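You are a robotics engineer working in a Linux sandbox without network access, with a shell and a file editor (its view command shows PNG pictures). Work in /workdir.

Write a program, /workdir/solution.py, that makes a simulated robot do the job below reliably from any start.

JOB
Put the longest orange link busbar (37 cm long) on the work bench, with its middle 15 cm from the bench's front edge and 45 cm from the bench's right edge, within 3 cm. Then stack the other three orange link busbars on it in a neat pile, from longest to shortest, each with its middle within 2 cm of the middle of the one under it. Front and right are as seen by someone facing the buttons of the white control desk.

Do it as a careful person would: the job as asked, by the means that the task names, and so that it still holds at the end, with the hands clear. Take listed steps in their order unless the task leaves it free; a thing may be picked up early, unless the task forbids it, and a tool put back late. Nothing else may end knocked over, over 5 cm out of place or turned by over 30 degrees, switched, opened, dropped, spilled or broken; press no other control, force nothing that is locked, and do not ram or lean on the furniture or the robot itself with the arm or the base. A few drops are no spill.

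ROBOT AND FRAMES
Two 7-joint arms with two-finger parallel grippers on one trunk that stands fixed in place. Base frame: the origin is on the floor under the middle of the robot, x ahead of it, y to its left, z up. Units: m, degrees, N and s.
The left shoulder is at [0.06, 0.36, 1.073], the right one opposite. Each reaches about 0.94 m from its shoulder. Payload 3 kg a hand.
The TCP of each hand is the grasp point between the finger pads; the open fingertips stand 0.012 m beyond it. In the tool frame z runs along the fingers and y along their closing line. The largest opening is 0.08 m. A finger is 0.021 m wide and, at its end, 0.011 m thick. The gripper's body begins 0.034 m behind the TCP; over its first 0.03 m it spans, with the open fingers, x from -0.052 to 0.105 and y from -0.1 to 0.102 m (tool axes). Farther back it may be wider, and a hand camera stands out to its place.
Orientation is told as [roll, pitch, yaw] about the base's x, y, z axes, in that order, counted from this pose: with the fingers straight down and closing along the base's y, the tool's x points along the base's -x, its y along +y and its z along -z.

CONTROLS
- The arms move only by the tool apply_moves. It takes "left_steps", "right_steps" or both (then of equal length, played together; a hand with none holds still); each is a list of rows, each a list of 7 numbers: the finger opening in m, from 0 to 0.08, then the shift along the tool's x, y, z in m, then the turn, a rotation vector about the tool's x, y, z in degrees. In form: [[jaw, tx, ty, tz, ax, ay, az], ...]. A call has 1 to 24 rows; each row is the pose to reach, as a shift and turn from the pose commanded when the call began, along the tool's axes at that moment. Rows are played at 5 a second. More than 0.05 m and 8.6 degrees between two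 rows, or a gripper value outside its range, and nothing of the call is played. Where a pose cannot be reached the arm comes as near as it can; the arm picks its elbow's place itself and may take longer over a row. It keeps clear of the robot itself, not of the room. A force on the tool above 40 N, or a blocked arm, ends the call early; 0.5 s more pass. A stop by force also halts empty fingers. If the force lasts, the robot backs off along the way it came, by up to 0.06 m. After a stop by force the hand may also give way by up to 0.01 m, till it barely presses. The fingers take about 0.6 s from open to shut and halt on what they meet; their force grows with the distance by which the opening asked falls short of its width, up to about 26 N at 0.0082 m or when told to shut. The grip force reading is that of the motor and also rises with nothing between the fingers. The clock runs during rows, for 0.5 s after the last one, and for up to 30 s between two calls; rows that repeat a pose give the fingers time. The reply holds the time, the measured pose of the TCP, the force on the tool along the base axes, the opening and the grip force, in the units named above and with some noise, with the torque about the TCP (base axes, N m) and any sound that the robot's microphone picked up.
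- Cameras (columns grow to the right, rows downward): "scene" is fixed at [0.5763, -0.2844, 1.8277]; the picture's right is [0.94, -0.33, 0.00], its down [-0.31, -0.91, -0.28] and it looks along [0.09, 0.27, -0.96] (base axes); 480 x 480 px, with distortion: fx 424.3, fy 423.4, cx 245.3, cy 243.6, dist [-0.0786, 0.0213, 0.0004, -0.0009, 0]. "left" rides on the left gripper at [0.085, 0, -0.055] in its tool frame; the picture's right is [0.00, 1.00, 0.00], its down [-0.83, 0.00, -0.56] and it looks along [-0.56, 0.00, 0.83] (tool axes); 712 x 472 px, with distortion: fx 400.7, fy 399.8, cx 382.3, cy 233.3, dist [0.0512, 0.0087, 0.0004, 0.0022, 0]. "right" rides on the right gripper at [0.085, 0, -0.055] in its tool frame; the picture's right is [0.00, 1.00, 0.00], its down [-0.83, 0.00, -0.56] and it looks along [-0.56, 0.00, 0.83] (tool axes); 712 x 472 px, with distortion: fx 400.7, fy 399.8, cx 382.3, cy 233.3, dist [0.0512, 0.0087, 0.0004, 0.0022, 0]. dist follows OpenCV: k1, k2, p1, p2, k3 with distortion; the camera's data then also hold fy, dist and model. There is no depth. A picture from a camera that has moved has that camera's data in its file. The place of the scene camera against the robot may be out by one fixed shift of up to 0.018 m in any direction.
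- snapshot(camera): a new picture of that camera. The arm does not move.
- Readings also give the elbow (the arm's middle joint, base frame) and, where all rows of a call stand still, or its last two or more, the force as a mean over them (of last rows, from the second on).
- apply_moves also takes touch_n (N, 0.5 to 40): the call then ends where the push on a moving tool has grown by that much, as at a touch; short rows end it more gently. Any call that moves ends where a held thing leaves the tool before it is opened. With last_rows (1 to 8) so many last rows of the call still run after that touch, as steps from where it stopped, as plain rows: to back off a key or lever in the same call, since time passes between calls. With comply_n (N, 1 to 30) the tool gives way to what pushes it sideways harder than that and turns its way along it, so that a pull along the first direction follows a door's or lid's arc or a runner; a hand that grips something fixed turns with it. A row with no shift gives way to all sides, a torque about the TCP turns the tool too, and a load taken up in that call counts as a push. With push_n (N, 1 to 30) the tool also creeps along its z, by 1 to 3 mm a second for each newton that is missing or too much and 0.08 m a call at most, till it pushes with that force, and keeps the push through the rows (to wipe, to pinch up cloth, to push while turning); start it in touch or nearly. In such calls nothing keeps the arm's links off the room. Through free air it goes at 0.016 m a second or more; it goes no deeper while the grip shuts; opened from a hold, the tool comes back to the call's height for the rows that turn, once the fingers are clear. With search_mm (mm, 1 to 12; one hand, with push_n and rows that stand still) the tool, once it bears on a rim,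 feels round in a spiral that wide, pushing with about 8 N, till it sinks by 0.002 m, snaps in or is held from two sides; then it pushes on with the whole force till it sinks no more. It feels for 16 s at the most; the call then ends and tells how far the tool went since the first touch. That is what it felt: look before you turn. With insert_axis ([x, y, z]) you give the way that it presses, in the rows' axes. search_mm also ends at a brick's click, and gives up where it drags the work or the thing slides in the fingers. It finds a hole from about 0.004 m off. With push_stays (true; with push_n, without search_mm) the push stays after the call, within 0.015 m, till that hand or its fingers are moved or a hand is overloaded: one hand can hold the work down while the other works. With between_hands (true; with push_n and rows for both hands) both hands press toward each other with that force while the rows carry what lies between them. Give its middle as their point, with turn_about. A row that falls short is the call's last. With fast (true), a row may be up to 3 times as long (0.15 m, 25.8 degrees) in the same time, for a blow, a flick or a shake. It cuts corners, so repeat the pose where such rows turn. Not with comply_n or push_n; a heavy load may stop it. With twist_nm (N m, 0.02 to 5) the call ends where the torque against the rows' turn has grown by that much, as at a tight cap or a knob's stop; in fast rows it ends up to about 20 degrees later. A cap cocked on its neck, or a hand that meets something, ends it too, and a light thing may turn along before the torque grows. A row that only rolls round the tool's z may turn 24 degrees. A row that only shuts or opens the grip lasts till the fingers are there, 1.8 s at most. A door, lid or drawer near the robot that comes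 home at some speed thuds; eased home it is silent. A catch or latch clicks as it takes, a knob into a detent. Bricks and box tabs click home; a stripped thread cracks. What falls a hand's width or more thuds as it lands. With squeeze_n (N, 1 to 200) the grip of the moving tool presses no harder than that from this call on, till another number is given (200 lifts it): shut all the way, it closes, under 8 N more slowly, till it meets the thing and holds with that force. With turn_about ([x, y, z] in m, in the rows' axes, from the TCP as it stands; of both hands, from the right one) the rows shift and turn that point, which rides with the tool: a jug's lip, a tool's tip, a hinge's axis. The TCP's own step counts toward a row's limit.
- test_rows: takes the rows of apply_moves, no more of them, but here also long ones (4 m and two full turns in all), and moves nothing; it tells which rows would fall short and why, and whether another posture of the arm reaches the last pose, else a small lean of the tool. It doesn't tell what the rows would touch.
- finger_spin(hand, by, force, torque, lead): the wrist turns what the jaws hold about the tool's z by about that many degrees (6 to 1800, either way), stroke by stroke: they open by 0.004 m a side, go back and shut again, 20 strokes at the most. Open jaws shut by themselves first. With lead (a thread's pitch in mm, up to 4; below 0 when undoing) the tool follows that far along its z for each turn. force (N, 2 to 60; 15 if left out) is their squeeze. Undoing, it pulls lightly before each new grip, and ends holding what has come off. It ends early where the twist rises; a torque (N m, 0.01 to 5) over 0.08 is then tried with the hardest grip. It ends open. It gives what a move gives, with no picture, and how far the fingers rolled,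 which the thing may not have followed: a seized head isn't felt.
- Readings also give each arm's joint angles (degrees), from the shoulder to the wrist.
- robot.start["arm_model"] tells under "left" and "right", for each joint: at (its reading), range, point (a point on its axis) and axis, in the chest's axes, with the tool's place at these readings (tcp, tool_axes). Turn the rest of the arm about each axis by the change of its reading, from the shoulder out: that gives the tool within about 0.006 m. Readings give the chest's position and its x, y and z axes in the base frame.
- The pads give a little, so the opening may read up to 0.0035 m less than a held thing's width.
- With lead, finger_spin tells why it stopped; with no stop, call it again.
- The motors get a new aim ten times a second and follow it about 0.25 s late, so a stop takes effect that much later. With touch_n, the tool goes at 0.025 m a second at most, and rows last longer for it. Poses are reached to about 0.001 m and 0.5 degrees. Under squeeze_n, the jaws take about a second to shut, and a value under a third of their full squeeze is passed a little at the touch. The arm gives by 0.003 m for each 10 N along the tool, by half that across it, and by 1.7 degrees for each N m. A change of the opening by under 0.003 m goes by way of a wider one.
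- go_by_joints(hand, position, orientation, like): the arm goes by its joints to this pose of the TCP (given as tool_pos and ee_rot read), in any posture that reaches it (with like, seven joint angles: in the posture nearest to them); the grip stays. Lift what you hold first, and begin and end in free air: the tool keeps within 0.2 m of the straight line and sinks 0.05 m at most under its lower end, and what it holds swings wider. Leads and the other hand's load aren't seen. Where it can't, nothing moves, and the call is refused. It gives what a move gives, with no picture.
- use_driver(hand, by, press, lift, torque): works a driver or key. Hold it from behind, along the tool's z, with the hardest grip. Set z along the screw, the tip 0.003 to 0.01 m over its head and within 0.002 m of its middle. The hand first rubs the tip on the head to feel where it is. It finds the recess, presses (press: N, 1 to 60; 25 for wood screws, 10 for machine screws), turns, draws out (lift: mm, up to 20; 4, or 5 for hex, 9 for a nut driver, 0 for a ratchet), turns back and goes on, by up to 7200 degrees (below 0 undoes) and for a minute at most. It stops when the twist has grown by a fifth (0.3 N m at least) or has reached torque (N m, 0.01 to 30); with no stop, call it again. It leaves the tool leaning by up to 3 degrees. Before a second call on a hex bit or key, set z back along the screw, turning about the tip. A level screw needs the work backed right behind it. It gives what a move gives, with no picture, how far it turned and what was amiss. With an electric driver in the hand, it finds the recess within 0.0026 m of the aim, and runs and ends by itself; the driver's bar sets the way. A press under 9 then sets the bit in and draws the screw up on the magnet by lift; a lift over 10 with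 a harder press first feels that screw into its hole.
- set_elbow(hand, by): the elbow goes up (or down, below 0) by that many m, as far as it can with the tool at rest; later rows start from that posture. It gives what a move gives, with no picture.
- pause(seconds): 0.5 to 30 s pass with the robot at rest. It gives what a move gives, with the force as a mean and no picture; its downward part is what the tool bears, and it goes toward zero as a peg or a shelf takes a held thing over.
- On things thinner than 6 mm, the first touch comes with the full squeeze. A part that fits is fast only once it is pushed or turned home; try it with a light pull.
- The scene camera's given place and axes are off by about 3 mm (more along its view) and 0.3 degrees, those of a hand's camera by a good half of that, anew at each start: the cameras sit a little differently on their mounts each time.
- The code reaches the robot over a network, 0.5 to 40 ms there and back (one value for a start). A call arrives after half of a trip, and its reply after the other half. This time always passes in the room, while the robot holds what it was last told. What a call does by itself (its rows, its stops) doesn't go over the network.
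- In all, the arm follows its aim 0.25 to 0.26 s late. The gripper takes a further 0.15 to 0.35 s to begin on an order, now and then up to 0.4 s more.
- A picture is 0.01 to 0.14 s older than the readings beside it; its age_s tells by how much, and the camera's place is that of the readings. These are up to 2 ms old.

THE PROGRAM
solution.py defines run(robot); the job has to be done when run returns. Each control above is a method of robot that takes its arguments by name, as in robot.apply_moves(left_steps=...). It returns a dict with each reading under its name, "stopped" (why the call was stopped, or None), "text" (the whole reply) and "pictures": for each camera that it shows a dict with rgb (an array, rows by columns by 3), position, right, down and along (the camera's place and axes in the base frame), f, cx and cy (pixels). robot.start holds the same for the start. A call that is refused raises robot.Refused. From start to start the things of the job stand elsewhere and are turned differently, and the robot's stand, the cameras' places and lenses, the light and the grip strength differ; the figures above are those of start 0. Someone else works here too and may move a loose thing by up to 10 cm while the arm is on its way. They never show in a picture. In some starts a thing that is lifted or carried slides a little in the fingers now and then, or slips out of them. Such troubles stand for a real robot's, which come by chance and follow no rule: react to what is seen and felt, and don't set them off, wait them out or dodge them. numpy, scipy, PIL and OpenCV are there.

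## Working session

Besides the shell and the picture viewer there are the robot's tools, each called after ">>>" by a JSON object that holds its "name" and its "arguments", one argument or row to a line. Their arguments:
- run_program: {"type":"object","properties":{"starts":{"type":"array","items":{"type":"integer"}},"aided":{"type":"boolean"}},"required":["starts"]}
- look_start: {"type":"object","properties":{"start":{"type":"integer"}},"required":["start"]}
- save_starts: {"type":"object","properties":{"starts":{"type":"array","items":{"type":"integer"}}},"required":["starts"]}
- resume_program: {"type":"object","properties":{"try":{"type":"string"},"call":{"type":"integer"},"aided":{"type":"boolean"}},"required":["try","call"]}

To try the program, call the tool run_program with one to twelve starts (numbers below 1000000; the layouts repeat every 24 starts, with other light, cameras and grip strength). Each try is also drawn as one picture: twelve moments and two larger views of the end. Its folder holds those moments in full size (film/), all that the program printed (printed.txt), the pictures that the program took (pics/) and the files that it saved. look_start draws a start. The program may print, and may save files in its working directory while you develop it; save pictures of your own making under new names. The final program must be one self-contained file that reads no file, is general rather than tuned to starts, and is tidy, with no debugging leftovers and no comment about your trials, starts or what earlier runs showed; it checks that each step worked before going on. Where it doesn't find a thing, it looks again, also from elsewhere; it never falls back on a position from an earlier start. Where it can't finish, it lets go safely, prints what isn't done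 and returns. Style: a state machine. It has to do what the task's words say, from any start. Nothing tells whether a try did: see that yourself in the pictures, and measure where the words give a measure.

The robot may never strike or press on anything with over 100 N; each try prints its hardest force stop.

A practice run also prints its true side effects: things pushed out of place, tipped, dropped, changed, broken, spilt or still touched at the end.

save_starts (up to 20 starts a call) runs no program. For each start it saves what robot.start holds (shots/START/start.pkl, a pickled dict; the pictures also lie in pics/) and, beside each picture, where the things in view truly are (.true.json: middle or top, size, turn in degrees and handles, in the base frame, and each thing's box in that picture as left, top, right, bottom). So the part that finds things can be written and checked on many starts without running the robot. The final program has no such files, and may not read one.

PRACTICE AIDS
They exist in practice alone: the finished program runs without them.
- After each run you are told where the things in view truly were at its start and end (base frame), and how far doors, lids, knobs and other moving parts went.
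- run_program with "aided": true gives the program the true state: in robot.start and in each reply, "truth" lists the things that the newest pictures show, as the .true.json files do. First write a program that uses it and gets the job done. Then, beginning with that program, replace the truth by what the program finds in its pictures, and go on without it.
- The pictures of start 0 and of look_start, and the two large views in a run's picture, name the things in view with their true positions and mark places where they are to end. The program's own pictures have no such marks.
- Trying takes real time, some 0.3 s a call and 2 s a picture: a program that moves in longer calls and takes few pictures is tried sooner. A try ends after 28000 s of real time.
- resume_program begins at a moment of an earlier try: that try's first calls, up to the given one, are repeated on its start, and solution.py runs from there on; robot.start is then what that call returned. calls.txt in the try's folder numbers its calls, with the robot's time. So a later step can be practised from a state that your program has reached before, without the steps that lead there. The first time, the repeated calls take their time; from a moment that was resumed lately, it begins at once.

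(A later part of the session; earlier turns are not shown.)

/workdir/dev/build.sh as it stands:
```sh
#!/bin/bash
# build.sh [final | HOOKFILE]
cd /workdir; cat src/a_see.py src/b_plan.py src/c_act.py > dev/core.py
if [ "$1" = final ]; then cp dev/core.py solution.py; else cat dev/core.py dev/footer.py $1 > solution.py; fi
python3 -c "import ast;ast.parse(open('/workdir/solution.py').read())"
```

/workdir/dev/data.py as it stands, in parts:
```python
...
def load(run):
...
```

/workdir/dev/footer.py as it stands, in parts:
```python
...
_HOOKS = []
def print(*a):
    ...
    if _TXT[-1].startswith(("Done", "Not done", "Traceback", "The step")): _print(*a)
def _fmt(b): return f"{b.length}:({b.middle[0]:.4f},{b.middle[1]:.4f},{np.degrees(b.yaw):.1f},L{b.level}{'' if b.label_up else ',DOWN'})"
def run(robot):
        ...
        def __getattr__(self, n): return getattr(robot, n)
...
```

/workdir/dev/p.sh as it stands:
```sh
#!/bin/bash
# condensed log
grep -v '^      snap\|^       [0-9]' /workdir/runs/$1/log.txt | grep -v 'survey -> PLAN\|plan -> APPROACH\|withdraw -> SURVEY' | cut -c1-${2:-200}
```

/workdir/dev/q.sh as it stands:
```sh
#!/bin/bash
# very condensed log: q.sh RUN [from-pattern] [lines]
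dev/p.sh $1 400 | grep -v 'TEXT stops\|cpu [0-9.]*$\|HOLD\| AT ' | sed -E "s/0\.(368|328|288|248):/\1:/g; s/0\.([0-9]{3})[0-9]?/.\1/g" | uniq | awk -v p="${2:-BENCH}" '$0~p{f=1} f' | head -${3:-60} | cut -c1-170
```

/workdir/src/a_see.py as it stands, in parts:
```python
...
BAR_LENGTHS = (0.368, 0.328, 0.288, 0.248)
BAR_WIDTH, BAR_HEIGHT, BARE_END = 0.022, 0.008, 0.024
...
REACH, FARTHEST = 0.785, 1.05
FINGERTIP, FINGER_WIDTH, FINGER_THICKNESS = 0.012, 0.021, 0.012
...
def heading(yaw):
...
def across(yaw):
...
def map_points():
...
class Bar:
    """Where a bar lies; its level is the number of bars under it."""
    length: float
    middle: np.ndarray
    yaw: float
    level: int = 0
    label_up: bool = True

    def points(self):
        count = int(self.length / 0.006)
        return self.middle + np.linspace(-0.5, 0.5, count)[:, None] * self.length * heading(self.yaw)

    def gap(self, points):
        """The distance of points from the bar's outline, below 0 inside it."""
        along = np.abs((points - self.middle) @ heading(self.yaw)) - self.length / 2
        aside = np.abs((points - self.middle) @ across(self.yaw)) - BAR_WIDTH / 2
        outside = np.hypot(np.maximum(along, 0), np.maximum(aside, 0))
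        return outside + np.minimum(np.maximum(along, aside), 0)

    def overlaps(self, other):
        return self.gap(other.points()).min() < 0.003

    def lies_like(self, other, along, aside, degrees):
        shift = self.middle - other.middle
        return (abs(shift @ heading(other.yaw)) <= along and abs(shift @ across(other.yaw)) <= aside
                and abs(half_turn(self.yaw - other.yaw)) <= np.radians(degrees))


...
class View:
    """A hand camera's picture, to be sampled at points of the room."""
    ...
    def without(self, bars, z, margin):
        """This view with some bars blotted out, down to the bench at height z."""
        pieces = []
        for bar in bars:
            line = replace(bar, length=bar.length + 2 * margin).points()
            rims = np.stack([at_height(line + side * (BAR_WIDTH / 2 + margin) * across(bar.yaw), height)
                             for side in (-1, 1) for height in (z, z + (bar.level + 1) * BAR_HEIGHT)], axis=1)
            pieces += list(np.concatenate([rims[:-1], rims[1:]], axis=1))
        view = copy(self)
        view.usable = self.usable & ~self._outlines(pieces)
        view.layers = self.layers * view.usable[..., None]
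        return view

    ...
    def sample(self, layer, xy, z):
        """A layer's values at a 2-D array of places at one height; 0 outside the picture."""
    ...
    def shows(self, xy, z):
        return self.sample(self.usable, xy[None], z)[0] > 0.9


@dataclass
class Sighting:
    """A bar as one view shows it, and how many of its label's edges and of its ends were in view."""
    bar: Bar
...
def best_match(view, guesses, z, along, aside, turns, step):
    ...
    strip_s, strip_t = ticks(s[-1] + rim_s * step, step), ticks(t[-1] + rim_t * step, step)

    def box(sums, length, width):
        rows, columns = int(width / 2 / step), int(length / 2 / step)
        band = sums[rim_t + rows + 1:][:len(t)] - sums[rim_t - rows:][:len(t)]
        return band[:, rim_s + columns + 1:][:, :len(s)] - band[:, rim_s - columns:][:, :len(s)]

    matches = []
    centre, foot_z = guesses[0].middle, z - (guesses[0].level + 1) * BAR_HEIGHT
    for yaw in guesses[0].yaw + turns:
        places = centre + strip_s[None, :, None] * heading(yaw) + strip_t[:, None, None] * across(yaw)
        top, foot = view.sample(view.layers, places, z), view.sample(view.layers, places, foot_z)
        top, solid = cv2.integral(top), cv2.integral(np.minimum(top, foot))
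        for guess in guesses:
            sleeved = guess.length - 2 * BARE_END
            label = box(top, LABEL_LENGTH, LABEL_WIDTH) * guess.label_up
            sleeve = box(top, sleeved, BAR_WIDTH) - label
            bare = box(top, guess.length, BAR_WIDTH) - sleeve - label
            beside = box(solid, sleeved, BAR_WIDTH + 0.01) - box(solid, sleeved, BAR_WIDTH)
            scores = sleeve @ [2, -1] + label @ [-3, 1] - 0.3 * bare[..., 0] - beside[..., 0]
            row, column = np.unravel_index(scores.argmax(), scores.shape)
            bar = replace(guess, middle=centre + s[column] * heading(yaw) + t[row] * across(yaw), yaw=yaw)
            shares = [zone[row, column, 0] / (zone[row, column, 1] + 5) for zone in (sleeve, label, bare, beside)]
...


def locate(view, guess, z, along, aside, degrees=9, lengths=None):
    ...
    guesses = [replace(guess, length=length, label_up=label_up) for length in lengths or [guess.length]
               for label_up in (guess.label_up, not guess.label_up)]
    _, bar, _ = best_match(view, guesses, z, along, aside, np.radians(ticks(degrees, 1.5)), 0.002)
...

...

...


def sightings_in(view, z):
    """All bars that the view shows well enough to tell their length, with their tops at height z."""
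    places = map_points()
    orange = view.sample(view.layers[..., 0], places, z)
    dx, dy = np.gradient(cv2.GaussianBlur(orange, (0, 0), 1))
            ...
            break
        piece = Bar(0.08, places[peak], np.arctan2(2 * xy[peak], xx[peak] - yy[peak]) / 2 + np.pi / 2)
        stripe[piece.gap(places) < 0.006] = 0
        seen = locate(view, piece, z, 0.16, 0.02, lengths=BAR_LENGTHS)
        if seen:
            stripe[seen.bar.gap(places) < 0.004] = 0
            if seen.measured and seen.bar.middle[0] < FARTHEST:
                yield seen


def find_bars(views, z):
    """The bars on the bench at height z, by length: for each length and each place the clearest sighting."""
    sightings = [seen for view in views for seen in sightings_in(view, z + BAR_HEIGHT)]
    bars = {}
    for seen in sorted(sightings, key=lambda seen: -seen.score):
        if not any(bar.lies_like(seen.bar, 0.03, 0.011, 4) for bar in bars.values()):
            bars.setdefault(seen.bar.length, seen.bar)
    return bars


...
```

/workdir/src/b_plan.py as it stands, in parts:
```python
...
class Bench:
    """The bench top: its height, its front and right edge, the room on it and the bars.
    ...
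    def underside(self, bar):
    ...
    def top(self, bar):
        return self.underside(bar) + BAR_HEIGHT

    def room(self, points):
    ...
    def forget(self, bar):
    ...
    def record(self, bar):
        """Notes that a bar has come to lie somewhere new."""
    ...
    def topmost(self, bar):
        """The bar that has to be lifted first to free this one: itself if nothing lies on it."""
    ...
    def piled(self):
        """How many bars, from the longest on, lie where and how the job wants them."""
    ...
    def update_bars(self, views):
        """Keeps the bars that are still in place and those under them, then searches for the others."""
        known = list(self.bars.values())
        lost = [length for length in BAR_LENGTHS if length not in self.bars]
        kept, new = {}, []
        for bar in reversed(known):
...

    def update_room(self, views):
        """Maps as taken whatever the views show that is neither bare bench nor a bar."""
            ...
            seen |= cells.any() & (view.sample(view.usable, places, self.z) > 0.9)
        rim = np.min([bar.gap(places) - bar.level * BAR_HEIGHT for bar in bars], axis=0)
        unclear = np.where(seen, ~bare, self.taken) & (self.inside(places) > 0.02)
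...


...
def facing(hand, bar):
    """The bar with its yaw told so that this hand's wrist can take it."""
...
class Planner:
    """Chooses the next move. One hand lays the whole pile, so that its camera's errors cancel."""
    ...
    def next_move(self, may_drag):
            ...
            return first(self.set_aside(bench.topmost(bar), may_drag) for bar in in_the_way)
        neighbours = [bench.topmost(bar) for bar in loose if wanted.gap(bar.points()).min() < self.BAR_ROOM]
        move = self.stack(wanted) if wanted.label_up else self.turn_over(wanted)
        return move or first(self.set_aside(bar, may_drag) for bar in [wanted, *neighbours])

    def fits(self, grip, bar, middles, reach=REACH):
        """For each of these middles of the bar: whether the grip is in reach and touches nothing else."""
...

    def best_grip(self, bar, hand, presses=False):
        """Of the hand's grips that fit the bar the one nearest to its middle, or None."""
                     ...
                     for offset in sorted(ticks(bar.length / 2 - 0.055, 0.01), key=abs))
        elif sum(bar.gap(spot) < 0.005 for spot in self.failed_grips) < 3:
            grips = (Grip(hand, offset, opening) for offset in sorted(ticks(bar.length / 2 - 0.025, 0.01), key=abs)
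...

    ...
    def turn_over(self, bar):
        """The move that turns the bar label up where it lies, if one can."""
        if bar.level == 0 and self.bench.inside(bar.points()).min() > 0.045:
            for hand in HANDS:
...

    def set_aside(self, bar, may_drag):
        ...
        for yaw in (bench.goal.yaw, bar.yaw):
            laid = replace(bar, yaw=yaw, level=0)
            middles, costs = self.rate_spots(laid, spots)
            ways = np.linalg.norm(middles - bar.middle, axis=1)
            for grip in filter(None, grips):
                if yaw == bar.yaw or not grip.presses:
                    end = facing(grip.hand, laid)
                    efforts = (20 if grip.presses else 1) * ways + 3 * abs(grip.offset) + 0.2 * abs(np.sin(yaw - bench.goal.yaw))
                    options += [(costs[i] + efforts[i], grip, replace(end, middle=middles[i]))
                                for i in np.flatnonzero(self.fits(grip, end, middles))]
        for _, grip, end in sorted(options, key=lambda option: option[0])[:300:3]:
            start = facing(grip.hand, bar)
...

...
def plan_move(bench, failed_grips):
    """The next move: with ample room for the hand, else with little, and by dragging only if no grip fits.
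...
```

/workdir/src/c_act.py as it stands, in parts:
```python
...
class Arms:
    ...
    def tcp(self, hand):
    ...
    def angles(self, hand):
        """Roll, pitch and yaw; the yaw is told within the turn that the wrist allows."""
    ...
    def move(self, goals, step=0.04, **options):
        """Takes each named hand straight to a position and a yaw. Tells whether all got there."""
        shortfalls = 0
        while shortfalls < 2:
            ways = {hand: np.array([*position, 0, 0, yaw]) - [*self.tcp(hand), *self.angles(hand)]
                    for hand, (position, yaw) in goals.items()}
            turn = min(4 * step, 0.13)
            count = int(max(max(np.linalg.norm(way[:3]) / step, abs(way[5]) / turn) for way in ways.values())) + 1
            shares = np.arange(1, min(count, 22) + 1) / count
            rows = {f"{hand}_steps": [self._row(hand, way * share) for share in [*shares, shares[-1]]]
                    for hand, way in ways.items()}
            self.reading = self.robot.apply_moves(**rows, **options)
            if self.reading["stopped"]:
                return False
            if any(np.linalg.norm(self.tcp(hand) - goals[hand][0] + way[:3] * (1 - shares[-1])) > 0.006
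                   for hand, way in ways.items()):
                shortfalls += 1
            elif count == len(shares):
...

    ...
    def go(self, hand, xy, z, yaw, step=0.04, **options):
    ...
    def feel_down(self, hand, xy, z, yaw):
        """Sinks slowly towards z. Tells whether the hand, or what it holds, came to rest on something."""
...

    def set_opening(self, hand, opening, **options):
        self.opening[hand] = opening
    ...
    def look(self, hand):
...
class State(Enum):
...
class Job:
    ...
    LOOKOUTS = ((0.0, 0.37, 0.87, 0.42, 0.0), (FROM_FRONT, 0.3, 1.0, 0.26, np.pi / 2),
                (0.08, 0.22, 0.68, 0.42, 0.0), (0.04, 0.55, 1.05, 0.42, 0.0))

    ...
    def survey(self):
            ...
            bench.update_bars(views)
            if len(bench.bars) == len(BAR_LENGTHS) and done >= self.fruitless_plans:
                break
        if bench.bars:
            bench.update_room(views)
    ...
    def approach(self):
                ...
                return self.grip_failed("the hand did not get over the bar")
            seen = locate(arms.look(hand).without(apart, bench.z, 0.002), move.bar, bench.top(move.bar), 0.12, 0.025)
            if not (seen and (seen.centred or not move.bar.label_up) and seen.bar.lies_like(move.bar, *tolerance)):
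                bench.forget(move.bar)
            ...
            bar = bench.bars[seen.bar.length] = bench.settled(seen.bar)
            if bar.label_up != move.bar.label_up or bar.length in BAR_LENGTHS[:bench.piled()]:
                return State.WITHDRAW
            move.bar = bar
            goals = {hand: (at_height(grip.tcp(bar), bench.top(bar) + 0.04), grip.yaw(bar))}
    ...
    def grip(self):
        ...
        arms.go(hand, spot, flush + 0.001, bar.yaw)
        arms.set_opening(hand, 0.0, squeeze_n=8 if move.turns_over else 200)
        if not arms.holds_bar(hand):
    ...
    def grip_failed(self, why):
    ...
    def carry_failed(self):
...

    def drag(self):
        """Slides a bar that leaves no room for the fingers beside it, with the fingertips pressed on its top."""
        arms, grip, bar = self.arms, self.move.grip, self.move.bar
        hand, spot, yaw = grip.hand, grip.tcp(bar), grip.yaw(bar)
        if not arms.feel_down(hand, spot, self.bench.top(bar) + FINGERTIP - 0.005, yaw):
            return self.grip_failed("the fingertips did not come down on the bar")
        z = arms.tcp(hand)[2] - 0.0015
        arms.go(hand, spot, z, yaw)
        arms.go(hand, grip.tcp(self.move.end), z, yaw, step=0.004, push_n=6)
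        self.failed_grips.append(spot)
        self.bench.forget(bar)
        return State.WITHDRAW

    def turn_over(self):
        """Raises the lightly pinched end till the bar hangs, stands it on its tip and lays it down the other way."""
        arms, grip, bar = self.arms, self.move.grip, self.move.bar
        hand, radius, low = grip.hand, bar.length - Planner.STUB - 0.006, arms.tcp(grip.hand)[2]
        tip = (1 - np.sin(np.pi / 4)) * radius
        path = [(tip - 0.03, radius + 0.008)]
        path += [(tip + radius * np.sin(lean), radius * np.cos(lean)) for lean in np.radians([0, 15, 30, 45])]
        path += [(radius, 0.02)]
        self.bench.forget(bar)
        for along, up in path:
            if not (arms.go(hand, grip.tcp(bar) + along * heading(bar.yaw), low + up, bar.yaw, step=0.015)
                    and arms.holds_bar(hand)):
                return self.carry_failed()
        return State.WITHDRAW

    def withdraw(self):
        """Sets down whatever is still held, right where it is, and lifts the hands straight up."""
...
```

View /workdir/dev/m.png

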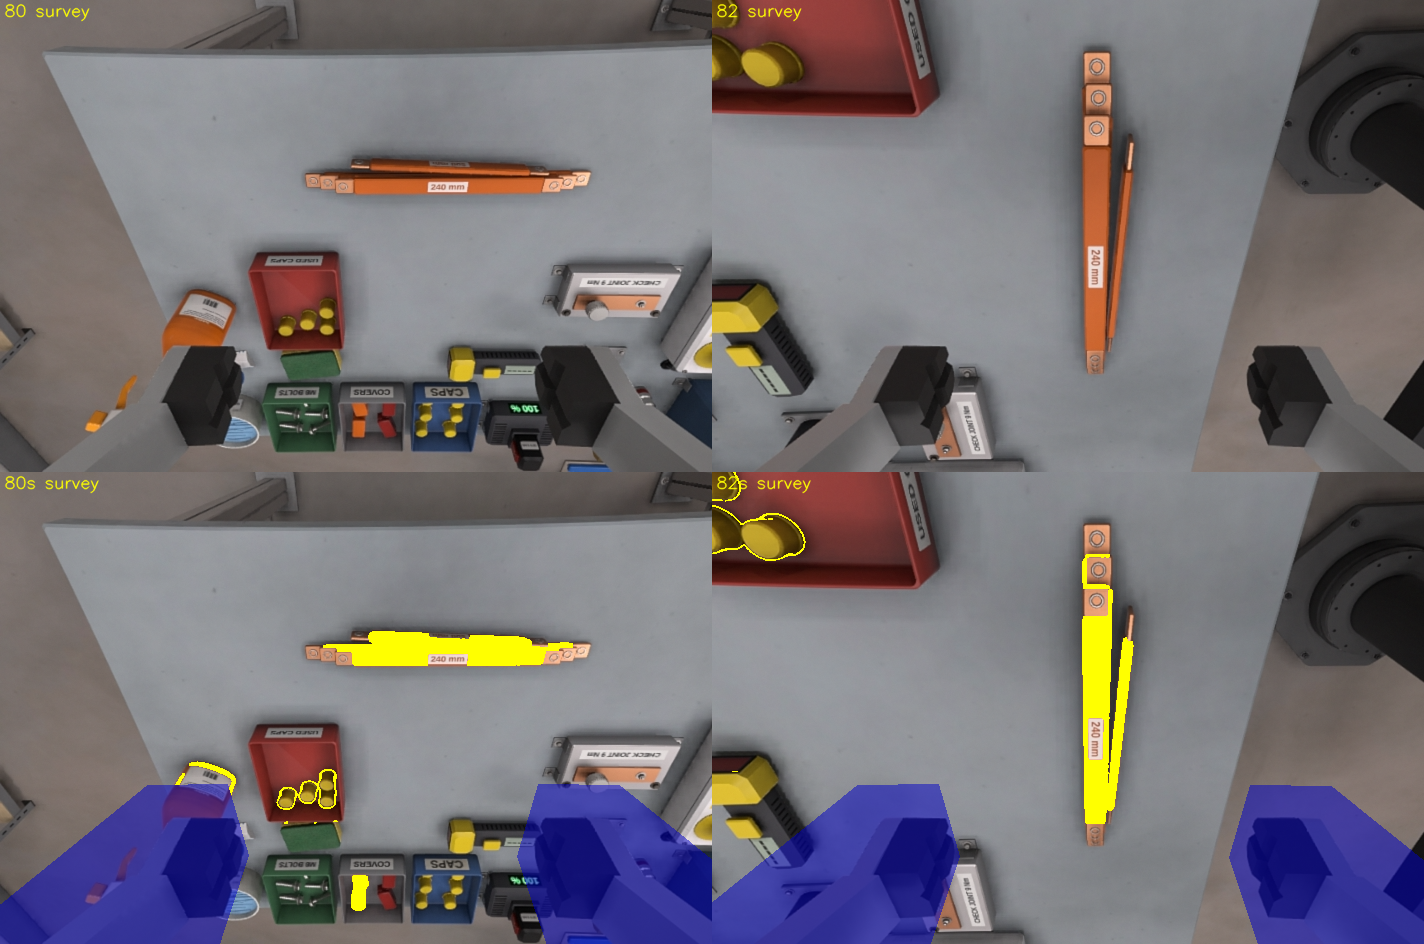

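```bash
cd /workdir && cat > dev/ed.py <<'EOF'
def sub(f,a,b,n=1):
    f={'a':'src/a_see.py','b':'src/b_plan.py','c':'src/c_act.py'}.get(f,f)
    s=open(f).read(); assert s.count(a)==n,(f,a,s.count(a)); open(f,'w').write(s.replace(a,b))
EOF
python3 - <<'EOF'
import sys; sys.path[:0]=['dev']
from ed import sub
sub('a','''    label_up: bool = True

    def points(self):''','''    label_up: bool = True
    on_edge: bool = False

    @property
    def width(self):
        return BAR_HEIGHT if self.on_edge else BAR_WIDTH

    @property
    def top(self):
        """The height of its top over the bench."""
        return self.level * BAR_HEIGHT + (BAR_WIDTH if self.on_edge else BAR_HEIGHT)

    def points(self):''')
sub('a','''@ across(self.yaw)) - BAR_WIDTH / 2''','''@ across(self.yaw)) - self.width / 2''')
sub('a','''line + side * (BAR_WIDTH / 2 + margin) * across(bar.yaw), height)
                             for side in (-1, 1) for height in (z, z + (bar.level + 1) * BAR_HEIGHT)], axis=1)''','''line + side * (bar.width / 2 + margin) * across(bar.yaw), height)
                             for side in (-1, 1) for height in (z, z + bar.top)], axis=1)''')
sub('a','''        return self.sample(self.usable, xy[None], z)[0] > 0.9
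''','''        return self.sample(self.usable, xy[None], z)[0] > 0.9

    def orange_share(self, xy, z):
        orange, usable = self.sample(self.layers, xy[None], z)[0].sum(axis=0)
        return orange / (usable + 1)
''')
sub('a','''z - (guesses[0].level + 1) * BAR_HEIGHT''','''z - guesses[0].top''')
sub('a','''            sleeve = box(top, sleeved, BAR_WIDTH) - label
            bare = box(top, guess.length, BAR_WIDTH) - sleeve - label
            beside = box(solid, sleeved, BAR_WIDTH + 0.01) - box(solid, sleeved, BAR_WIDTH)''','''            sleeve = box(top, sleeved, guess.width) - label
            bare = box(top, guess.length, guess.width) - sleeve - label
            beside = box(solid, sleeved, guess.width + 0.01) - box(solid, sleeved, guess.width)''')
sub('a','''               for label_up in (guess.label_up, not guess.label_up)]''','''               for label_up in ([False] if guess.on_edge else [guess.label_up, not guess.label_up])]''')
sub('a','''def sightings_in(view, z):
    """All bars that the view shows well enough to tell their length, with their tops at height z."""
    places = map_points()
''','''def sightings_in(view, z, lengths, on_edge):
    """What the view shows of bars of these lengths whose tops are at height z."""
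    places = map_points()
''')
sub('a','''        piece = Bar(0.08, places[peak], np.arctan2(2 * xy[peak], xx[peak] - yy[peak]) / 2 + np.pi / 2)
        stripe[piece.gap(places) < 0.006] = 0
        seen = locate(view, piece, z, 0.16, 0.02, lengths=BAR_LENGTHS)
        if seen:
            stripe[seen.bar.gap(places) < 0.004] = 0
            if seen.measured and seen.bar.middle[0] < FARTHEST:
                yield seen


def find_bars(views, z):
    """The bars on the bench at height z, by length: for each length and each place the clearest sighting."""
    sightings = [seen for view in views for seen in sightings_in(view, z + BAR_HEIGHT)]
    bars = {}
    for seen in sorted(sightings, key=lambda seen: -seen.score):
        if not any(bar.lies_like(seen.bar, 0.03, 0.011, 4) for bar in bars.values()):
            bars.setdefault(seen.bar.length, seen.bar)
    return bars
''','''        piece = Bar(0.08, places[peak], np.arctan2(2 * xy[peak], xx[peak] - yy[peak]) / 2 + np.pi / 2)
        stripe[piece.gap(places) < 0.006] = 0
        seen = locate(view, replace(piece, on_edge=on_edge), z, 0.16, 0.02, lengths=lengths)
        if seen:
            stripe[seen.bar.gap(places) < 0.004] = 0
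            if seen.bar.middle[0] < FARTHEST:
                yield seen


def find_bars(views, z):
    """The bars that lie on the bench at height z, by length: for each length and place the clearest sighting."""
    sightings = [seen for view in views for seen in sightings_in(view, z + BAR_HEIGHT, BAR_LENGTHS, False)]
    bars = {}
    for seen in sorted(sightings, key=lambda seen: -seen.score):
        if seen.measured and not any(bar.lies_like(seen.bar, 0.03, 0.011, 4) for bar in bars.values()):
            bars.setdefault(seen.bar.length, seen.bar)
    return bars
''')
sub('b','''        return self.underside(bar) + BAR_HEIGHT
''','''        return self.z + bar.top
''')
sub('b','''    def update_room(self, views):''','''    def missing(self):
        return [length for length in BAR_LENGTHS if length not in self.bars]

    def find_bar_on_edge(self, views):
        """Searches for a missing bar that has come to stand on its narrow side."""
        views = [view.without(self.bars.values(), self.z, 0.003) for view in views]
        sightings = [seen for view in views for seen in sightings_in(view, self.z + BAR_WIDTH, self.missing(), True)
                     if seen.centred and seen.score > 0.1 * seen.bar.width]
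        if sightings:
            self.record(max(sightings, key=lambda seen: seen.score).bar)

    def update_room(self, views):''')
sub('b','''        known = list(self.bars.values())
        lost = [length for length in BAR_LENGTHS if length not in self.bars]
''','''        known, lost = list(self.bars.values()), self.missing()
''')
sub('b','''bar.gap(places) - bar.level * BAR_HEIGHT for bar in bars]''','''bar.gap(places) - bar.top + BAR_HEIGHT for bar in bars]''')
sub('b','''    def best_grip(self, bar, hand, presses=False):''','''    def can_pinch(self, bar):
        """Whether the bar seems to lie flat, and grips on it have not failed again and again."""
        return not bar.on_edge and sum(bar.gap(spot) < 0.005 for spot in self.failed_grips) < 3

    def best_grip(self, bar, hand, presses=False):''')
sub('b','''        elif sum(bar.gap(spot) < 0.005 for spot in self.failed_grips) < 3:''','''        elif self.can_pinch(bar):''')
sub('b','''        if bar.level == 0 and self.bench.inside''','''        if self.can_pinch(bar) and bar.level == 0 and self.bench.inside''')
sub('b','''            ways = np.linalg.norm(middles - bar.middle, axis=1)
            for grip in filter(None, grips):
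                if yaw == bar.yaw or not grip.presses:
                    end = facing(grip.hand, laid)
                    efforts = (20 if grip.presses else 1) * ways + 3 * abs(grip.offset) + 0.2 * abs(np.sin(yaw - bench.goal.yaw))
                    options += [(costs[i] + efforts[i], grip, replace(end, middle=middles[i]))
                                for i in np.flatnonzero(self.fits(grip, end, middles))]
''','''            costs += 0.2 * abs(np.sin(yaw - bench.goal.yaw))
            ways = np.linalg.norm(middles - bar.middle, axis=1)
            lengthwise = np.abs((middles - bar.middle) @ across(bar.yaw)) < 0.025
            for grip in filter(None, grips):
                if yaw == bar.yaw or not grip.presses:
                    end = facing(grip.hand, laid)
                    efforts = (20 * ways + lengthwise if grip.presses else ways) + 3 * abs(grip.offset)
                    options += [(costs[i] + efforts[i], grip, replace(end, middle=middles[i]))
                                for i in np.flatnonzero(self.fits(grip, end, middles))]
''')
sub('b','''laid = replace(bar, yaw=yaw, level=0)''','''laid = replace(bar, yaw=yaw, level=0, on_edge=False)''')
sub('c','''        """Takes each named hand straight to a position and a yaw. Tells whether all got there."""
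        shortfalls = 0
        while shortfalls < 2:
            ways = {hand: np.array([*position, 0, 0, yaw]) - [*self.tcp(hand), *self.angles(hand)]
                    for hand, (position, yaw) in goals.items()}
''','''        """Takes each named hand straight to a position and a yaw. Tells whether all got there.

        A hand that is told to push finds its height by itself.
        """
        steered = np.array([1, 1, "push_n" not in options, 1, 1, 1])

        def way_left(hand):
            position, yaw = goals[hand]
            return steered * (np.array([*position, 0, 0, yaw]) - [*self.tcp(hand), *self.angles(hand)])

        shortfalls = 0
        while shortfalls < 2:
            ways = {hand: way_left(hand) for hand in goals}
''')
sub('c','''            if any(np.linalg.norm(self.tcp(hand) - goals[hand][0] + way[:3] * (1 - shares[-1])) > 0.006
                   for hand, way in ways.items()):
''','''            if any(np.linalg.norm((way_left(hand) - way * (1 - shares[-1]))[:3]) > 0.006 for hand, way in ways.items()):
''')
sub('c','''    def set_opening(self''','''    def press_along(self, hand, xy, yaw, force):
        """Moves over to a place while the hand bears down with this force."""
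        return self.go(hand, xy, 0.0, yaw, step=0.004, push_n=force, touch_n=15)

    def set_opening(self''')
sub('c','''(0.08, 0.22, 0.68, 0.42, 0.0), (0.04, 0.55, 1.05, 0.42, 0.0))''','''(0.06, 0.22, 0.72, 0.36, 0.0), (0.03, 0.55, 1.05, 0.36, 0.0))''')
sub('c','''            if len(bench.bars) == len(BAR_LENGTHS) and done >= self.fruitless_plans:
                break
''','''            if not bench.missing() and done >= self.fruitless_plans:
                break
        if bench.missing():
            bench.find_bar_on_edge(views)
''')
sub('c','''            seen = locate(arms.look(hand).without(apart, bench.z, 0.002), move.bar, bench.top(move.bar), 0.12, 0.025)
''','''            view, top = arms.look(hand), bench.top(move.bar)
            if grip.presses and view.orange_share(move.bar.points(), top) > 0.4:
                return State.DRAG
            seen = locate(view.without(apart, bench.z, 0.002), move.bar, top, 0.12, 0.025)
''')
sub('c','''            if bar.label_up != move.bar.label_up or bar.length in BAR_LENGTHS[:bench.piled()]:
                return State.WITHDRAW
''','''            if bar.length in BAR_LENGTHS[:bench.piled()]:
                return State.WITHDRAW
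            if bar.label_up != move.bar.label_up:
                return self.grip_failed("the bar lies the other way up")
''')
s=open('src/c_act.py').read()
i,j=s.index('    def drag(self):'),s.index('    def withdraw(self):')
s=s[:i]+'''    def drag(self):
        """Slides a bar that cannot be gripped, with the fingertips pressed on its top. One on its edge falls flat."""
        arms, grip, bar = self.arms, self.move.grip, self.move.bar
        hand, spot, yaw = grip.hand, grip.tcp(bar), grip.yaw(bar)
        flush = self.bench.underside(bar) + FINGERTIP
        self.bench.forget(bar)
        if not (arms.go(hand, spot, flush + 0.04, yaw, step=0.02) and arms.feel_down(hand, spot, flush - 0.005, yaw)):
            return self.grip_failed("the fingertips did not come down on the bar")
        force = 3 if arms.tcp(hand)[2] > flush + 2 * BAR_HEIGHT else 6
        arms.press_along(hand, spot, yaw, force)
        arms.press_along(hand, grip.tcp(self.move.end), yaw, force)
        self.failed_grips.append(spot)
        return State.WITHDRAW

    def turn_over(self):
        """Raises the lightly pinched end till the bar hangs, stands it on its tip and lays it down the other way."""
        arms, grip, bar = self.arms, self.move.grip, self.move.bar
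        hand, span, low = grip.hand, bar.length - Planner.STUB, arms.tcp(grip.hand)[2]
        hanging, leaning, lying = (grip.tcp(bar) + share * span * heading(bar.yaw) for share in (0.15, 0.8, 1.0))
        self.bench.forget(bar)
        if not (arms.go(hand, hanging, low + span + 0.005, bar.yaw, step=0.015)
                and arms.feel_down(hand, hanging, low + 0.85 * span, bar.yaw)
                and arms.press_along(hand, leaning, bar.yaw, 3)
                and arms.go(hand, lying, low + 0.02, bar.yaw, step=0.005, touch_n=15)):
            return self.carry_failed()
        return State.WITHDRAW

'''+s[j:]
s=s.replace('squeeze_n=8 if','squeeze_n=4 if')
open('src/c_act.py','w').write(s)
EOF
sed -i "s/{'' if b.label_up else ',DOWN'}/{'' if b.label_up else ',EDGE' if b.on_edge else ',DOWN'}/" dev/footer.py
cat > dev/h_turn.py <<'EOF'

_INV = {0.248, 0.288, 0.328, 0.368}
_locate = locate
def locate(*a, **k):
    seen = _locate(*a, **k)
    if seen and seen.bar.length in _INV: seen.bar = replace(seen.bar, label_up=not seen.bar.label_up)
    return seen
def _turn(job, name, s):
    job.MOST_SURVEYS = 45
    if s is State.TURN_OVER:
        L = job.move.bar.length; _INV.discard(L); robot = job.arms.robot; am = robot.apply_moves
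        def spy(**k):
            r = am(**k); T = [t for t in robot.__getattr__('snapshot')(camera='scene')['truth'] if t['name'] == 'link busbar' and t['size'][0] == L]
            if T: print('          bar', T[0]['centre'], T[0]['yaw'], T[0]['tilt'])
            return r
        robot.apply_moves = spy
    if name == 'withdraw': vars(job.arms.robot).pop('apply_moves', None)
_HOOKS.append(_turn)
EOF
dev/build.sh dev/h_turn.py; cat > dev/t11.py <<'EOF'
# t11.py run first last : replay a survey's views
import sys;sys.path[:0]=['dev']
from data import *
from core import *
def fmt(b): return f"{b.length}:({b.middle[0]:.3f},{b.middle[1]:.3f},{np.degrees(b.yaw):.1f},L{b.level}{'' if b.label_up else ',EDGE' if b.on_edge else ',DOWN'})"
l=load(sys.argv[1]); a,z=int(sys.argv[2]),int(sys.argv[3]); B=pickle.loads(l[a]['bench'])
b=Bench(B['z'],(B['corner'],B['leftward']),(B['corner'],None)); known={d['length']:Bar(**d) for d in B['bars']}
print('known',*map(fmt,known.values())); print('truth',[(t['size'][0],t['centre'],t['yaw'],t['tilt']) for t in l[a]['truth'] or [] if t['name']=='link busbar'])
vs=[]
for k in range(a,z+1,2):
    vs+=[View(e['pic'],*e['pose'],e['jaw']) for e in l[k:k+2]]; b.bars=known; b.update_bars(vs); print(k,*map(fmt,b.bars.values()))
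if b.missing():
    for v in vs: print([(fmt(s.bar),round(s.score*1e3,2),s.ends) for s in sightings_in(v.without(b.bars.values(),b.z,.003),b.z+BAR_WIDTH,b.missing(),True)])
    b.find_bar_on_edge(vs); print(*map(fmt,b.bars.values()))
b.update_room(vs); m=b.piled()<4 and plan_move(b,[]); print(m and (m.grip,fmt(m.bar),fmt(m.end),m.turns_over))
EOF
python3 dev/t11.py 015_start20 80 87
```

```text
known 0.368:(0.761,-0.158,89.9,L0) 0.328:(0.760,-0.159,89.8,L1) 0.288:(0.761,-0.158,90.0,L2)
truth [(0.368, [0.761, -0.159, 0.864], -90.0, 0), (0.328, [0.761, -0.159, 0.872], -91.0, 0), (0.288, [0.761, -0.158, 0.88], 90.0, 0), (0.248, [0.74, -0.157, 0.871], -93.0, 90)]
80 0.368:(0.761,-0.158,89.9,L0) 0.328:(0.760,-0.159,89.8,L1) 0.288:(0.769,-0.153,89.9,L2)
82 0.368:(0.761,-0.158,89.9,L0) 0.328:(0.760,-0.159,89.8,L1) 0.288:(0.761,-0.158,90.0,L2)
84 0.368:(0.761,-0.158,89.9,L0) 0.328:(0.760,-0.159,89.8,L1) 0.288:(0.761,-0.158,90.0,L2)
86 0.368:(0.761,-0.158,89.9,L0) 0.328:(0.760,-0.159,89.8,L1) 0.288:(0.761,-0.158,90.0,L2)
[('0.248:(0.734,-0.156,87.7,L0,EDGE)', np.float64(0.6), 1)]
[]
[('0.248:(0.738,-0.158,87.0,L0,EDGE)', np.float64(1.54), 2)]
[]
[('0.248:(0.738,-0.159,87.3,L0,EDGE)', np.float64(0.88), 1)]
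[('0.248:(0.737,-0.153,88.0,L0,EDGE)', np.float64(1.07), 1)]
[]
[]
0.368:(0.761,-0.158,89.9,L0) 0.328:(0.760,-0.159,89.8,L1) 0.288:(0.761,-0.158,90.0,L2) 0.248:(0.738,-0.158,87.0,L0,EDGE)
(Grip(hand='right', offset=np.float64(0.0), opening=0.06, aside=0.006, presses=True), '0.248:(0.738,-0.158,87.0,L0,EDGE)', '0.248:(0.685,-0.164,87.0,L0,DOWN)', False)
```

>>> {"name": "run_program", "arguments": {
  "starts": [6,21],
  "aided": true
}}

```text
start 6: the program ran to its end; ended at 817 s after 447 calls; force stops 2, the hardest at 40 N; side effects: none; picture: runs/016_start6/film.png
truly, at the start (base frame, m): link busbar middle [0.542, -0.247, 0.864], turned -90.0 degrees; link busbar middle [0.746, -0.185, 0.864], turned -87.0 degrees; link busbar middle [0.58, 0.2, 0.864], turned -90.0 degrees; link busbar middle [0.673, 0.263, 0.864], turned -103.0 degrees; main switch middle [0.815, 0.266, 0.927], turned to 90.0 degrees (shut 0.0, open 90.0); mode switch middle [0.815, 0.331, 0.927], turned to 0.0 degrees (shut 0.0, open 90.0); vacuum switch middle [0.815, 0.396, 0.927], turned to 0.0 degrees (shut 0.0, open 90.0); swing across button middle [0.815, 0.455, 0.923], slid to -0.0 (shut 0.0, open 0.004); lower button middle [0.815, 0.51, 0.923], slid to -0.0 (shut 0.0, open 0.004); reset button middle [0.897, 0.4, 0.923], slid to -0.0 (shut 0.0, open 0.004); emergency stop button middle [0.938, 0.271, 0.944], slid to 0.0 (shut 0.0, open 0.008); swing square button middle [0.885, 0.455, 0.923], slid to -0.0 (shut 0.0, open 0.004); speed switch middle [0.95, 0.344, 0.927], turned to 0.0 degrees (shut 0.0, open 90.0); knurled nut middle [0.86, 0.075, 0.901], turned -90.0 degrees; raise button middle [0.885, 0.51, 0.923], slid to -0.0 (shut 0.0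, open 0.004); jog right button middle [0.848, 0.564, 0.923], slid to -0.0 (shut 0.0, open 0.004)
truly, at the end (base frame, m): link busbar middle [0.581, -0.258, 0.864], turned -92.0 degrees; bench front strip top [0.645, 0.59, 0.86], turned -90.0 degrees; link busbar middle [0.746, -0.185, 0.864], turned -87.0 degrees; link busbar middle [0.58, 0.2, 0.864], turned -90.0 degrees; link busbar middle [0.673, 0.263, 0.864], turned -103.0 degrees
truly, parts that move: main switch turns from 0 (shut) to 90 (open) degrees: 90 at the start, 90 to 90 on the way, 90 at the end; mode switch turns from 0 (shut) to 90 (open) degrees: 0 at the start, 0 to 0 on the way, 0 at the end; vacuum switch turns from 0 (shut) to 90 (open) degrees: 0 at the start, 0 to 0 on the way, 0 at the end; swing across button slides from 0 (shut) to 4 (open) mm: -0 at the start, -0 to -0 on the way, -0 at the end; lower button slides from 0 (shut) to 4 (open) mm: -0 at the start, -0 to -0 on the way, -0 at the end; reset button slides from 0 (shut) to 4 (open) mm: -0 at the start, -0 to -0 on the way, -0 at the end; emergency stop button slides from 0 (shut) to 8 (open) mm: 0 at the start, 0 to 0 on the way, 0 at the end; swing square button slides from 0 (shut) to 4 (open) mm: -0 at the start, -0 to -0 on the way, -0 at the end
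Not done: the tries ran out. Busbars that are not in their place: 37 cm, 33 cm, 29 cm, 25 cm.

start 21: the program ran to its end; ended at 817 s after 451 calls; force stops 3, the hardest at 40 N; side effects: none; picture: runs/016_start21/film.png
truly, at the start (base frame, m): link busbar middle [0.593, -0.166, 0.864], turned -90.0 degrees; bench front strip top [0.695, 0.54, 0.86], turned -90.0 degrees; link busbar middle [0.791, -0.156, 0.864], turned 102.0 degrees; link busbar middle [0.63, 0.15, 0.864], turned -90.0 degrees; link busbar middle [0.73, 0.15, 0.864], turned -90.0 degrees; main switch middle [0.865, 0.216, 0.927], turned to 90.0 degrees (shut 0.0, open 90.0); mode switch middle [0.865, 0.281, 0.927], turned to 0.0 degrees (shut 0.0, open 90.0); vacuum switch middle [0.865, 0.346, 0.927], turned to 0.0 degrees (shut 0.0, open 90.0); swing across button middle [0.865, 0.405, 0.923], slid to -0.0 (shut 0.0, open 0.004); knurled nut middle [0.91, 0.025, 0.901], turned -90.0 degrees; emergency stop button middle [0.988, 0.221, 0.944], slid to 0.0 (shut 0.0, open 0.008)
truly, at the end (base frame, m): link busbar middle [0.637, -0.232, 0.864], turned -86.0 degrees; bench front strip top [0.695, 0.54, 0.86], turned -90.0 degrees; link busbar middle [0.791, -0.156, 0.864], turned 102.0 degrees; link busbar middle [0.63, 0.15, 0.864], turned -90.0 degrees; link busbar middle [0.73, 0.15, 0.864], turned -90.0 degrees
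truly, parts that move: main switch turns from 0 (shut) to 90 (open) degrees: 90 at the start, 90 to 90 on the way, 90 at the end; mode switch turns from 0 (shut) to 90 (open) degrees: 0 at the start, 0 to 0 on the way, 0 at the end; vacuum switch turns from 0 (shut) to 90 (open) degrees: 0 at the start, 0 to 0 on the way, 0 at the end; swing across button slides from 0 (shut) to 4 (open) mm: -0 at the start, -0 to -0 on the way, -0 at the end; emergency stop button slides from 0 (shut) to 8 (open) mm: 0 at the start, 0 to 0 on the way, 0 at the end; degreaser bottle trigger turns from 0 (shut) to 20 (open) degrees: -0 at the start, -0 to -0 on the way, -0 at the end
Not done: the tries ran out. Busbars that are not in their place: 37 cm, 33 cm, 29 cm, 25 cm.
```

```bash
cd /workdir && dev/q.sh 016_start6 BENCH 24 | grep -v BARS; for r in 016_start6 016_start21; do grep -A14 "grip -> TURN_OVER" runs/$r/log.txt | grep -v "snap\|left" | cut -c1-175 | head -34; done
```

```text
   BENCH 0.86 [ .511 -.610] 368:(.659,-.160,90.3,L0)
   MOVE right 0.0 0.04   368:(.542,-.248,90.3,L0,DOWN) -> 368:(.579,-.240,90.3,L0,DOWN) => 368:(.579,-.240,90.3,L0,DOWN)
The bar slipped out of the fingers.
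   TRUTH moved .368 ([.542, -.248, .878], -90.0, 0) -> ([.562, -.245, .864], -90.0, 0) snap 9
   MOVE right -.168 0.04  TURN 368:(.562,-.246,90.7,L0,DOWN) -> => 368:(.562,-.246,90.7,L0,DOWN)
No grip: the bar lies the other way up.
   MOVE right 0.0 0.04   368:(.561,-.247,90.7,L0) -> 368:(.659,-.160,90.3,L0) => 368:(.659,-.160,90.3,L0)
No grip: the bar lies the other way up.
   MOVE right -.168 0.04  TURN 368:(.563,-.244,90.4,L0,DOWN) -> => 368:(.563,-.244,90.4,L0,DOWN)
No grip: the bar lies the other way up.
   MOVE right 0.0 0.06 DRAG  368:(.561,-.246,90.7,L0) -> 368:(.589,-.240,90.7,L0) => 368:(.589,-.240,90.7,L0)
   TRUTH moved .368 ([.562, -.245, .864], -90.0, 0) -> ([.587, -0.24, .864], -89.0, 0) snap 23
   MOVE right -.168 0.04  TURN 368:(.586,-.241,91.9,L0,DOWN) -> => 368:(.586,-.241,91.9,L0,DOWN)
No grip: the bar lies the other way up.
   MOVE right 0.0 0.04   368:(.586,-.242,91.9,L0) -> 368:(.659,-.160,90.3,L0) => 368:(.659,-.160,90.3,L0)
No grip: the bar lies the other way up.
```

```bash
cd /workdir && for r in 016_start6 016_start21; do grep -B4 "passed its limit" runs/$r/log.txt | grep -v "snap\|left\|approach" | cut -c1-420 | head -12; done; grep -A5 "approach -> DRAG" runs/016_start21/log.txt | grep -v " AT \|approach" | cut -c1-180 | head -24
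```

```text
   AT 0.368:(0.5888,-0.2659,92.4,L0,DOWN)
       332.3 right 5 [0.5877, -0.2649, 0.9124] [0.0, 0.1, 2.3] F [0.0, 0.3, 0.2] M [-0.03, 0.0, 0.0] w 0.0601 0.1 
       337.1 right 23 [0.5888, -0.2667, 0.8802] [0.0, 0.1, 2.2] F [-0.3, 0.2, 0.3] M [-0.02, 0.03, 0.02] w 0.0601 0.1 stopped in row 22 (right hand): the force on the tool changed by as much as was asked; the commanded pose now 
       338.1 right 2 [0.5892, -0.2651, 0.8799] [0.0, 0.0, 2.3] F [-3.0, -0.7, 6.8] M [-0.02, 0.02, 0.01] w 0.0601 0.3 
       339.1 right 8 [0.5901, -0.2609, 0.8799] [0.0, 0.1, 2.3] F [-0.6, 1.5, 1.9] M [-0.02, 0.0, -0.05] w 0.0598 0.1 stopped in row 3 (right hand): the force on the tool passed its limit at 40 N (the readings are from after the
--
   AT 0.368:(0.5898,-0.2493,88.0,L0,DOWN)
       514.0 right 5 [0.5895, -0.2092, 0.9119] [-0.4, -0.1, -1.9] F [0.0, -0.2, 0.7] M [-0.05, 0.01, 0.01] w 0.0598 0.0 
       518.7 right 23 [0.5918, -0.2089, 0.8799] [0.0, 0.3, -1.9] F [-0.7, 0.6, 0.0] M [-0.01, -0.01, 0.04] w 0.0598 0.0 stopped in row 21 (right hand): the force on the tool changed by as much as was asked; the commanded pose now 
       519.7 right 2 [0.5919, -0.2088, 0.8799] [0.0, -0.4, -1.9] F [-1.7, -0.6, 7.0] M [-0.05, 0.07, 0.02] w 0.0598 0.1 
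       521.9 right 9 [0.5911, -0.1849, 0.8801] [0.0, 0.2, -2.0] F [0.2, -0.3, 0.5] M [-0.01, 0.02, -0.01] w 0.0599 0.2 stopped in row 9 (right hand): the force on the tool passed its limit at 40 N (the readings are from after the
   AT 0.368:(0.6296,-0.2582,95.0,L0,DOWN)
       419.0 right 5 [0.6288, -0.2264, 0.9121] [-0.1, 0.0, 5.0] F [0.1, -0.1, -0.7] M [-0.04, 0.02, 0.0] w 0.0595 0.0 
       423.8 right 23 [0.6272, -0.2288, 0.8798] [0.0, 0.0, 5.0] F [-0.3, -0.8, 0.4] M [0.02, 0.0, -0.01] w 0.0594 0.2 stopped in row 22 (right hand): the force on the tool changed by as much as was asked; the commanded pose now 
       424.7 right 2 [0.6272, -0.2288, 0.8798] [0.0, 0.0, 5.0] F [-1.3, -0.8, 6.6] M [0.01, 0.07, 0.03] w 0.0594 0.0 
       427.0 right 9 [0.6338, -0.2036, 0.8797] [0.0, 0.0, 5.0] F [0.1, 0.4, 0.4] M [0.07, 0.0, 0.0] w 0.0595 0.6 stopped in row 9 (right hand): the force on the tool passed its limit at 40 N (the readings are from after the
--
   AT 0.368:(0.6380,-0.2949,95.3,L0,DOWN)
       663.1 right 5 [0.6405, -0.3238, 0.9104] [0.1, 0.0, 5.1] F [-1.2, -0.2, -0.1] M [0.0, -0.01, -0.02] w 0.0597 0.0 
       667.8 right 23 [0.6405, -0.3248, 0.8799] [0.0, 0.0, 5.6] F [-0.1, -0.4, 0.8] M [-0.01, -0.02, -0.03] w 0.0597 0.1 stopped in row 21 (right hand): the force on the tool changed by as much as was asked; the commanded pose now 
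       668.7 right 2 [0.6407, -0.3248, 0.8799] [0.0, 0.0, 5.1] F [-2.9, -0.1, 7.9] M [-0.05, 0.08, 0.03] w 0.0593 0.1 
       670.8 right 8 [0.6396, -0.3011, 0.8801] [0.0, 0.0, 5.5] F [0.2, 0.1, 0.9] M [0.0, 0.04, -0.01] w 0.0597 0.1 stopped in row 8 (right hand): the force on the tool passed its limit at 40 N (the readings are from after the
--
       84.9 right 5 [0.6351, -0.2529, 0.9128] [-0.2, -0.2, 0.1] F [0.0, -0.1, 0.1] M [0.02, -0.01, -0.02] w 0.0602 0.0 
       89.7 right 23 [0.637, -0.2521, 0.8801] [-0.1, -0.2, 0.1] F [0.5, -0.4, 0.1] M [0.03, 0.01, -0.03] w 0.0602 0.0 stopped in row 21 (right hand): the force on the tool changed 
       90.6 right 2 [0.6374, -0.252, 0.88] [0.0, 0.1, 0.0] F [-1.2, -0.5, 5.9] M [-0.03, -0.05, -0.01] w 0.0602 0.1 
       92.9 right 9 [0.6074, -0.25, 0.88] [0.0, 0.0, 0.1] F [1.9, 0.9, 5.8] M [-0.04, -0.07, 0.0] w 0.0602 0.1 
--
       166.4 right 5 [0.6372, -0.2516, 0.9103] [0.1, 0.0, 0.5] F [-0.1, -0.2, -0.3] M [0.0, 0.02, 0.0] w 0.0598 0.0 
       171.0 right 23 [0.6366, -0.2502, 0.8799] [0.1, 0.0, 1.0] F [0.5, 0.0, -0.7] M [0.0, 0.0, 0.0] w 0.0598 0.4 stopped in row 20 (right hand): the force on the tool changed by a
       171.9 right 2 [0.6369, -0.2506, 0.8798] [0.0, -0.1, 0.7] F [0.2, 0.8, 6.6] M [0.09, 0.11, 0.05] w 0.0598 0.1 
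       174.2 right 9 [0.608, -0.2503, 0.8798] [0.0, -0.2, 0.6] F [2.5, -1.4, 6.2] M [0.1, 0.05, 0.0] w 0.0598 0.1 
--
       216.0 right 6 [0.609, -0.2491, 0.9114] [0.2, -0.2, 2.0] F [-0.1, 0.1, 0.8] M [-0.01, 0.01, 0.01] w 0.0596 0.0 
       220.7 right 23 [0.6091, -0.2511, 0.88] [0.1, -0.2, 2.0] F [0.4, 0.2, 0.4] M [-0.02, 0.0, -0.02] w 0.0596 0.1 stopped in row 21 (right hand): the force on the tool changed by
       221.6 right 2 [0.6091, -0.2498, 0.8799] [0.0, 0.0, 1.9] F [0.3, -1.4, 6.9] M [-0.2, -0.06, -0.06] w 0.0597 0.9 
       223.7 right 8 [0.636, -0.2481, 0.8799] [0.0, 0.0, 2.4] F [-1.8, 0.8, 6.3] M [0.0, -0.01, 0.03] w 0.0596 0.0 
--
       234.8 right 5 [0.6308, -0.2425, 0.9125] [-0.1, -0.1, 5.4] F [-0.1, 0.6, 0.6] M [0.01, -0.01, 0.02] w 0.0598 0.1 
       239.7 right 23 [0.631, -0.2423, 0.88] [-0.1, -0.1, 5.5] F [0.8, 0.2, 0.6] M [0.0, 0.03, -0.01] w 0.0593 0.0 stopped in row 22 (right hand): the force on the tool changed by 
       240.6 right 2 [0.6315, -0.2421, 0.8799] [0.0, 0.0, 5.9] F [-1.3, 2.0, 8.0] M [-0.13, -0.03, 0.03] w 0.0595 0.0 
       243.0 right 9 [0.6362, -0.2703, 0.88] [0.0, 0.0, 5.5] F [0.7, 0.5, 6.6] M [0.01, 0.04, 0.0] w 0.0596 0.1 
--
       253.5 right 5 [0.6362, -0.2702, 0.9115] [-0.3, -0.1, 5.1] F [-0.1, -0.2, 0.6] M [0.01, 0.0, -0.04] w 0.0598 0.1 
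       258.1 right 23 [0.6365, -0.2703, 0.88] [0.0, -0.2, 5.4] F [0.1, 0.3, -0.7] M [-0.02, 0.02, 0.01] w 0.0598 0.0 stopped in row 20 (right hand): the force on the tool changed b
       259.0 right 2 [0.6366, -0.27, 0.88] [0.0, 0.0, 5.4] F [-0.6, -1.9, 5.2] M [-0.08, -0.04, -0.02] w 0.0598 0.8 
       261.5 right 11 [0.6366, -0.3001, 0.88] [0.0, 0.0, 4.9] F [0.4, -0.5, 0.3] M [0.02, 0.02, 0.03] w 0.0598 0.0 stopped in row 10 (right hand): the force on the tool changed by 
```

```bash
cd /workdir && python3 - <<'EOF'
import sys; sys.path[:0]=['dev']
from ed import sub
sub('b','''            ways = np.linalg.norm(middles - bar.middle, axis=1)
            lengthwise = np.abs((middles - bar.middle) @ across(bar.yaw)) < 0.025
            for grip in filter(None, grips):
                if yaw == bar.yaw or not grip.presses:
                    end = facing(grip.hand, laid)
                    efforts = (20 * ways + lengthwise if grip.presses else ways) + 3 * abs(grip.offset)
                    options += [(costs[i] + efforts[i], grip, replace(end, middle=middles[i]))
                                for i in np.flatnonzero(self.fits(grip, end, middles))]
''','''            ways = np.linalg.norm(middles - bar.middle, axis=1)
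            sideways = (np.abs((middles - bar.middle) @ heading(bar.yaw)) < 0.011) & (yaw == bar.yaw)
            for grip in filter(None, grips):
                end = facing(grip.hand, laid)
                efforts = (20 if grip.presses else 1) * ways + 3 * abs(grip.offset)
                possible = self.fits(grip, end, middles) & (sideways | (not grip.presses))
                options += [(costs[i] + efforts[i], grip, replace(end, middle=middles[i]))
                            for i in np.flatnonzero(possible)]
''')
sub('b','''        neighbours = [bench.topmost(bar) for bar in loose if wanted.gap(bar.points()).min() < self.BAR_ROOM]
''','''        near = 3 * self.BAR_ROOM if may_drag else self.BAR_ROOM
        neighbours = [bench.topmost(bar) for bar in loose if wanted.gap(bar.points()).min() < near]
''')
sub('dev/h_turn.py','''def locate(*a, **k):
    seen = _locate(*a, **k)
''','''def locate(view, guess, *a, **k):
    seen = _locate(view, replace(guess, label_up=True) if guess.length in _INV else guess, *a, **k)
''')
EOF
dev/build.sh dev/h_turn.py
```

```text
(no output)
```

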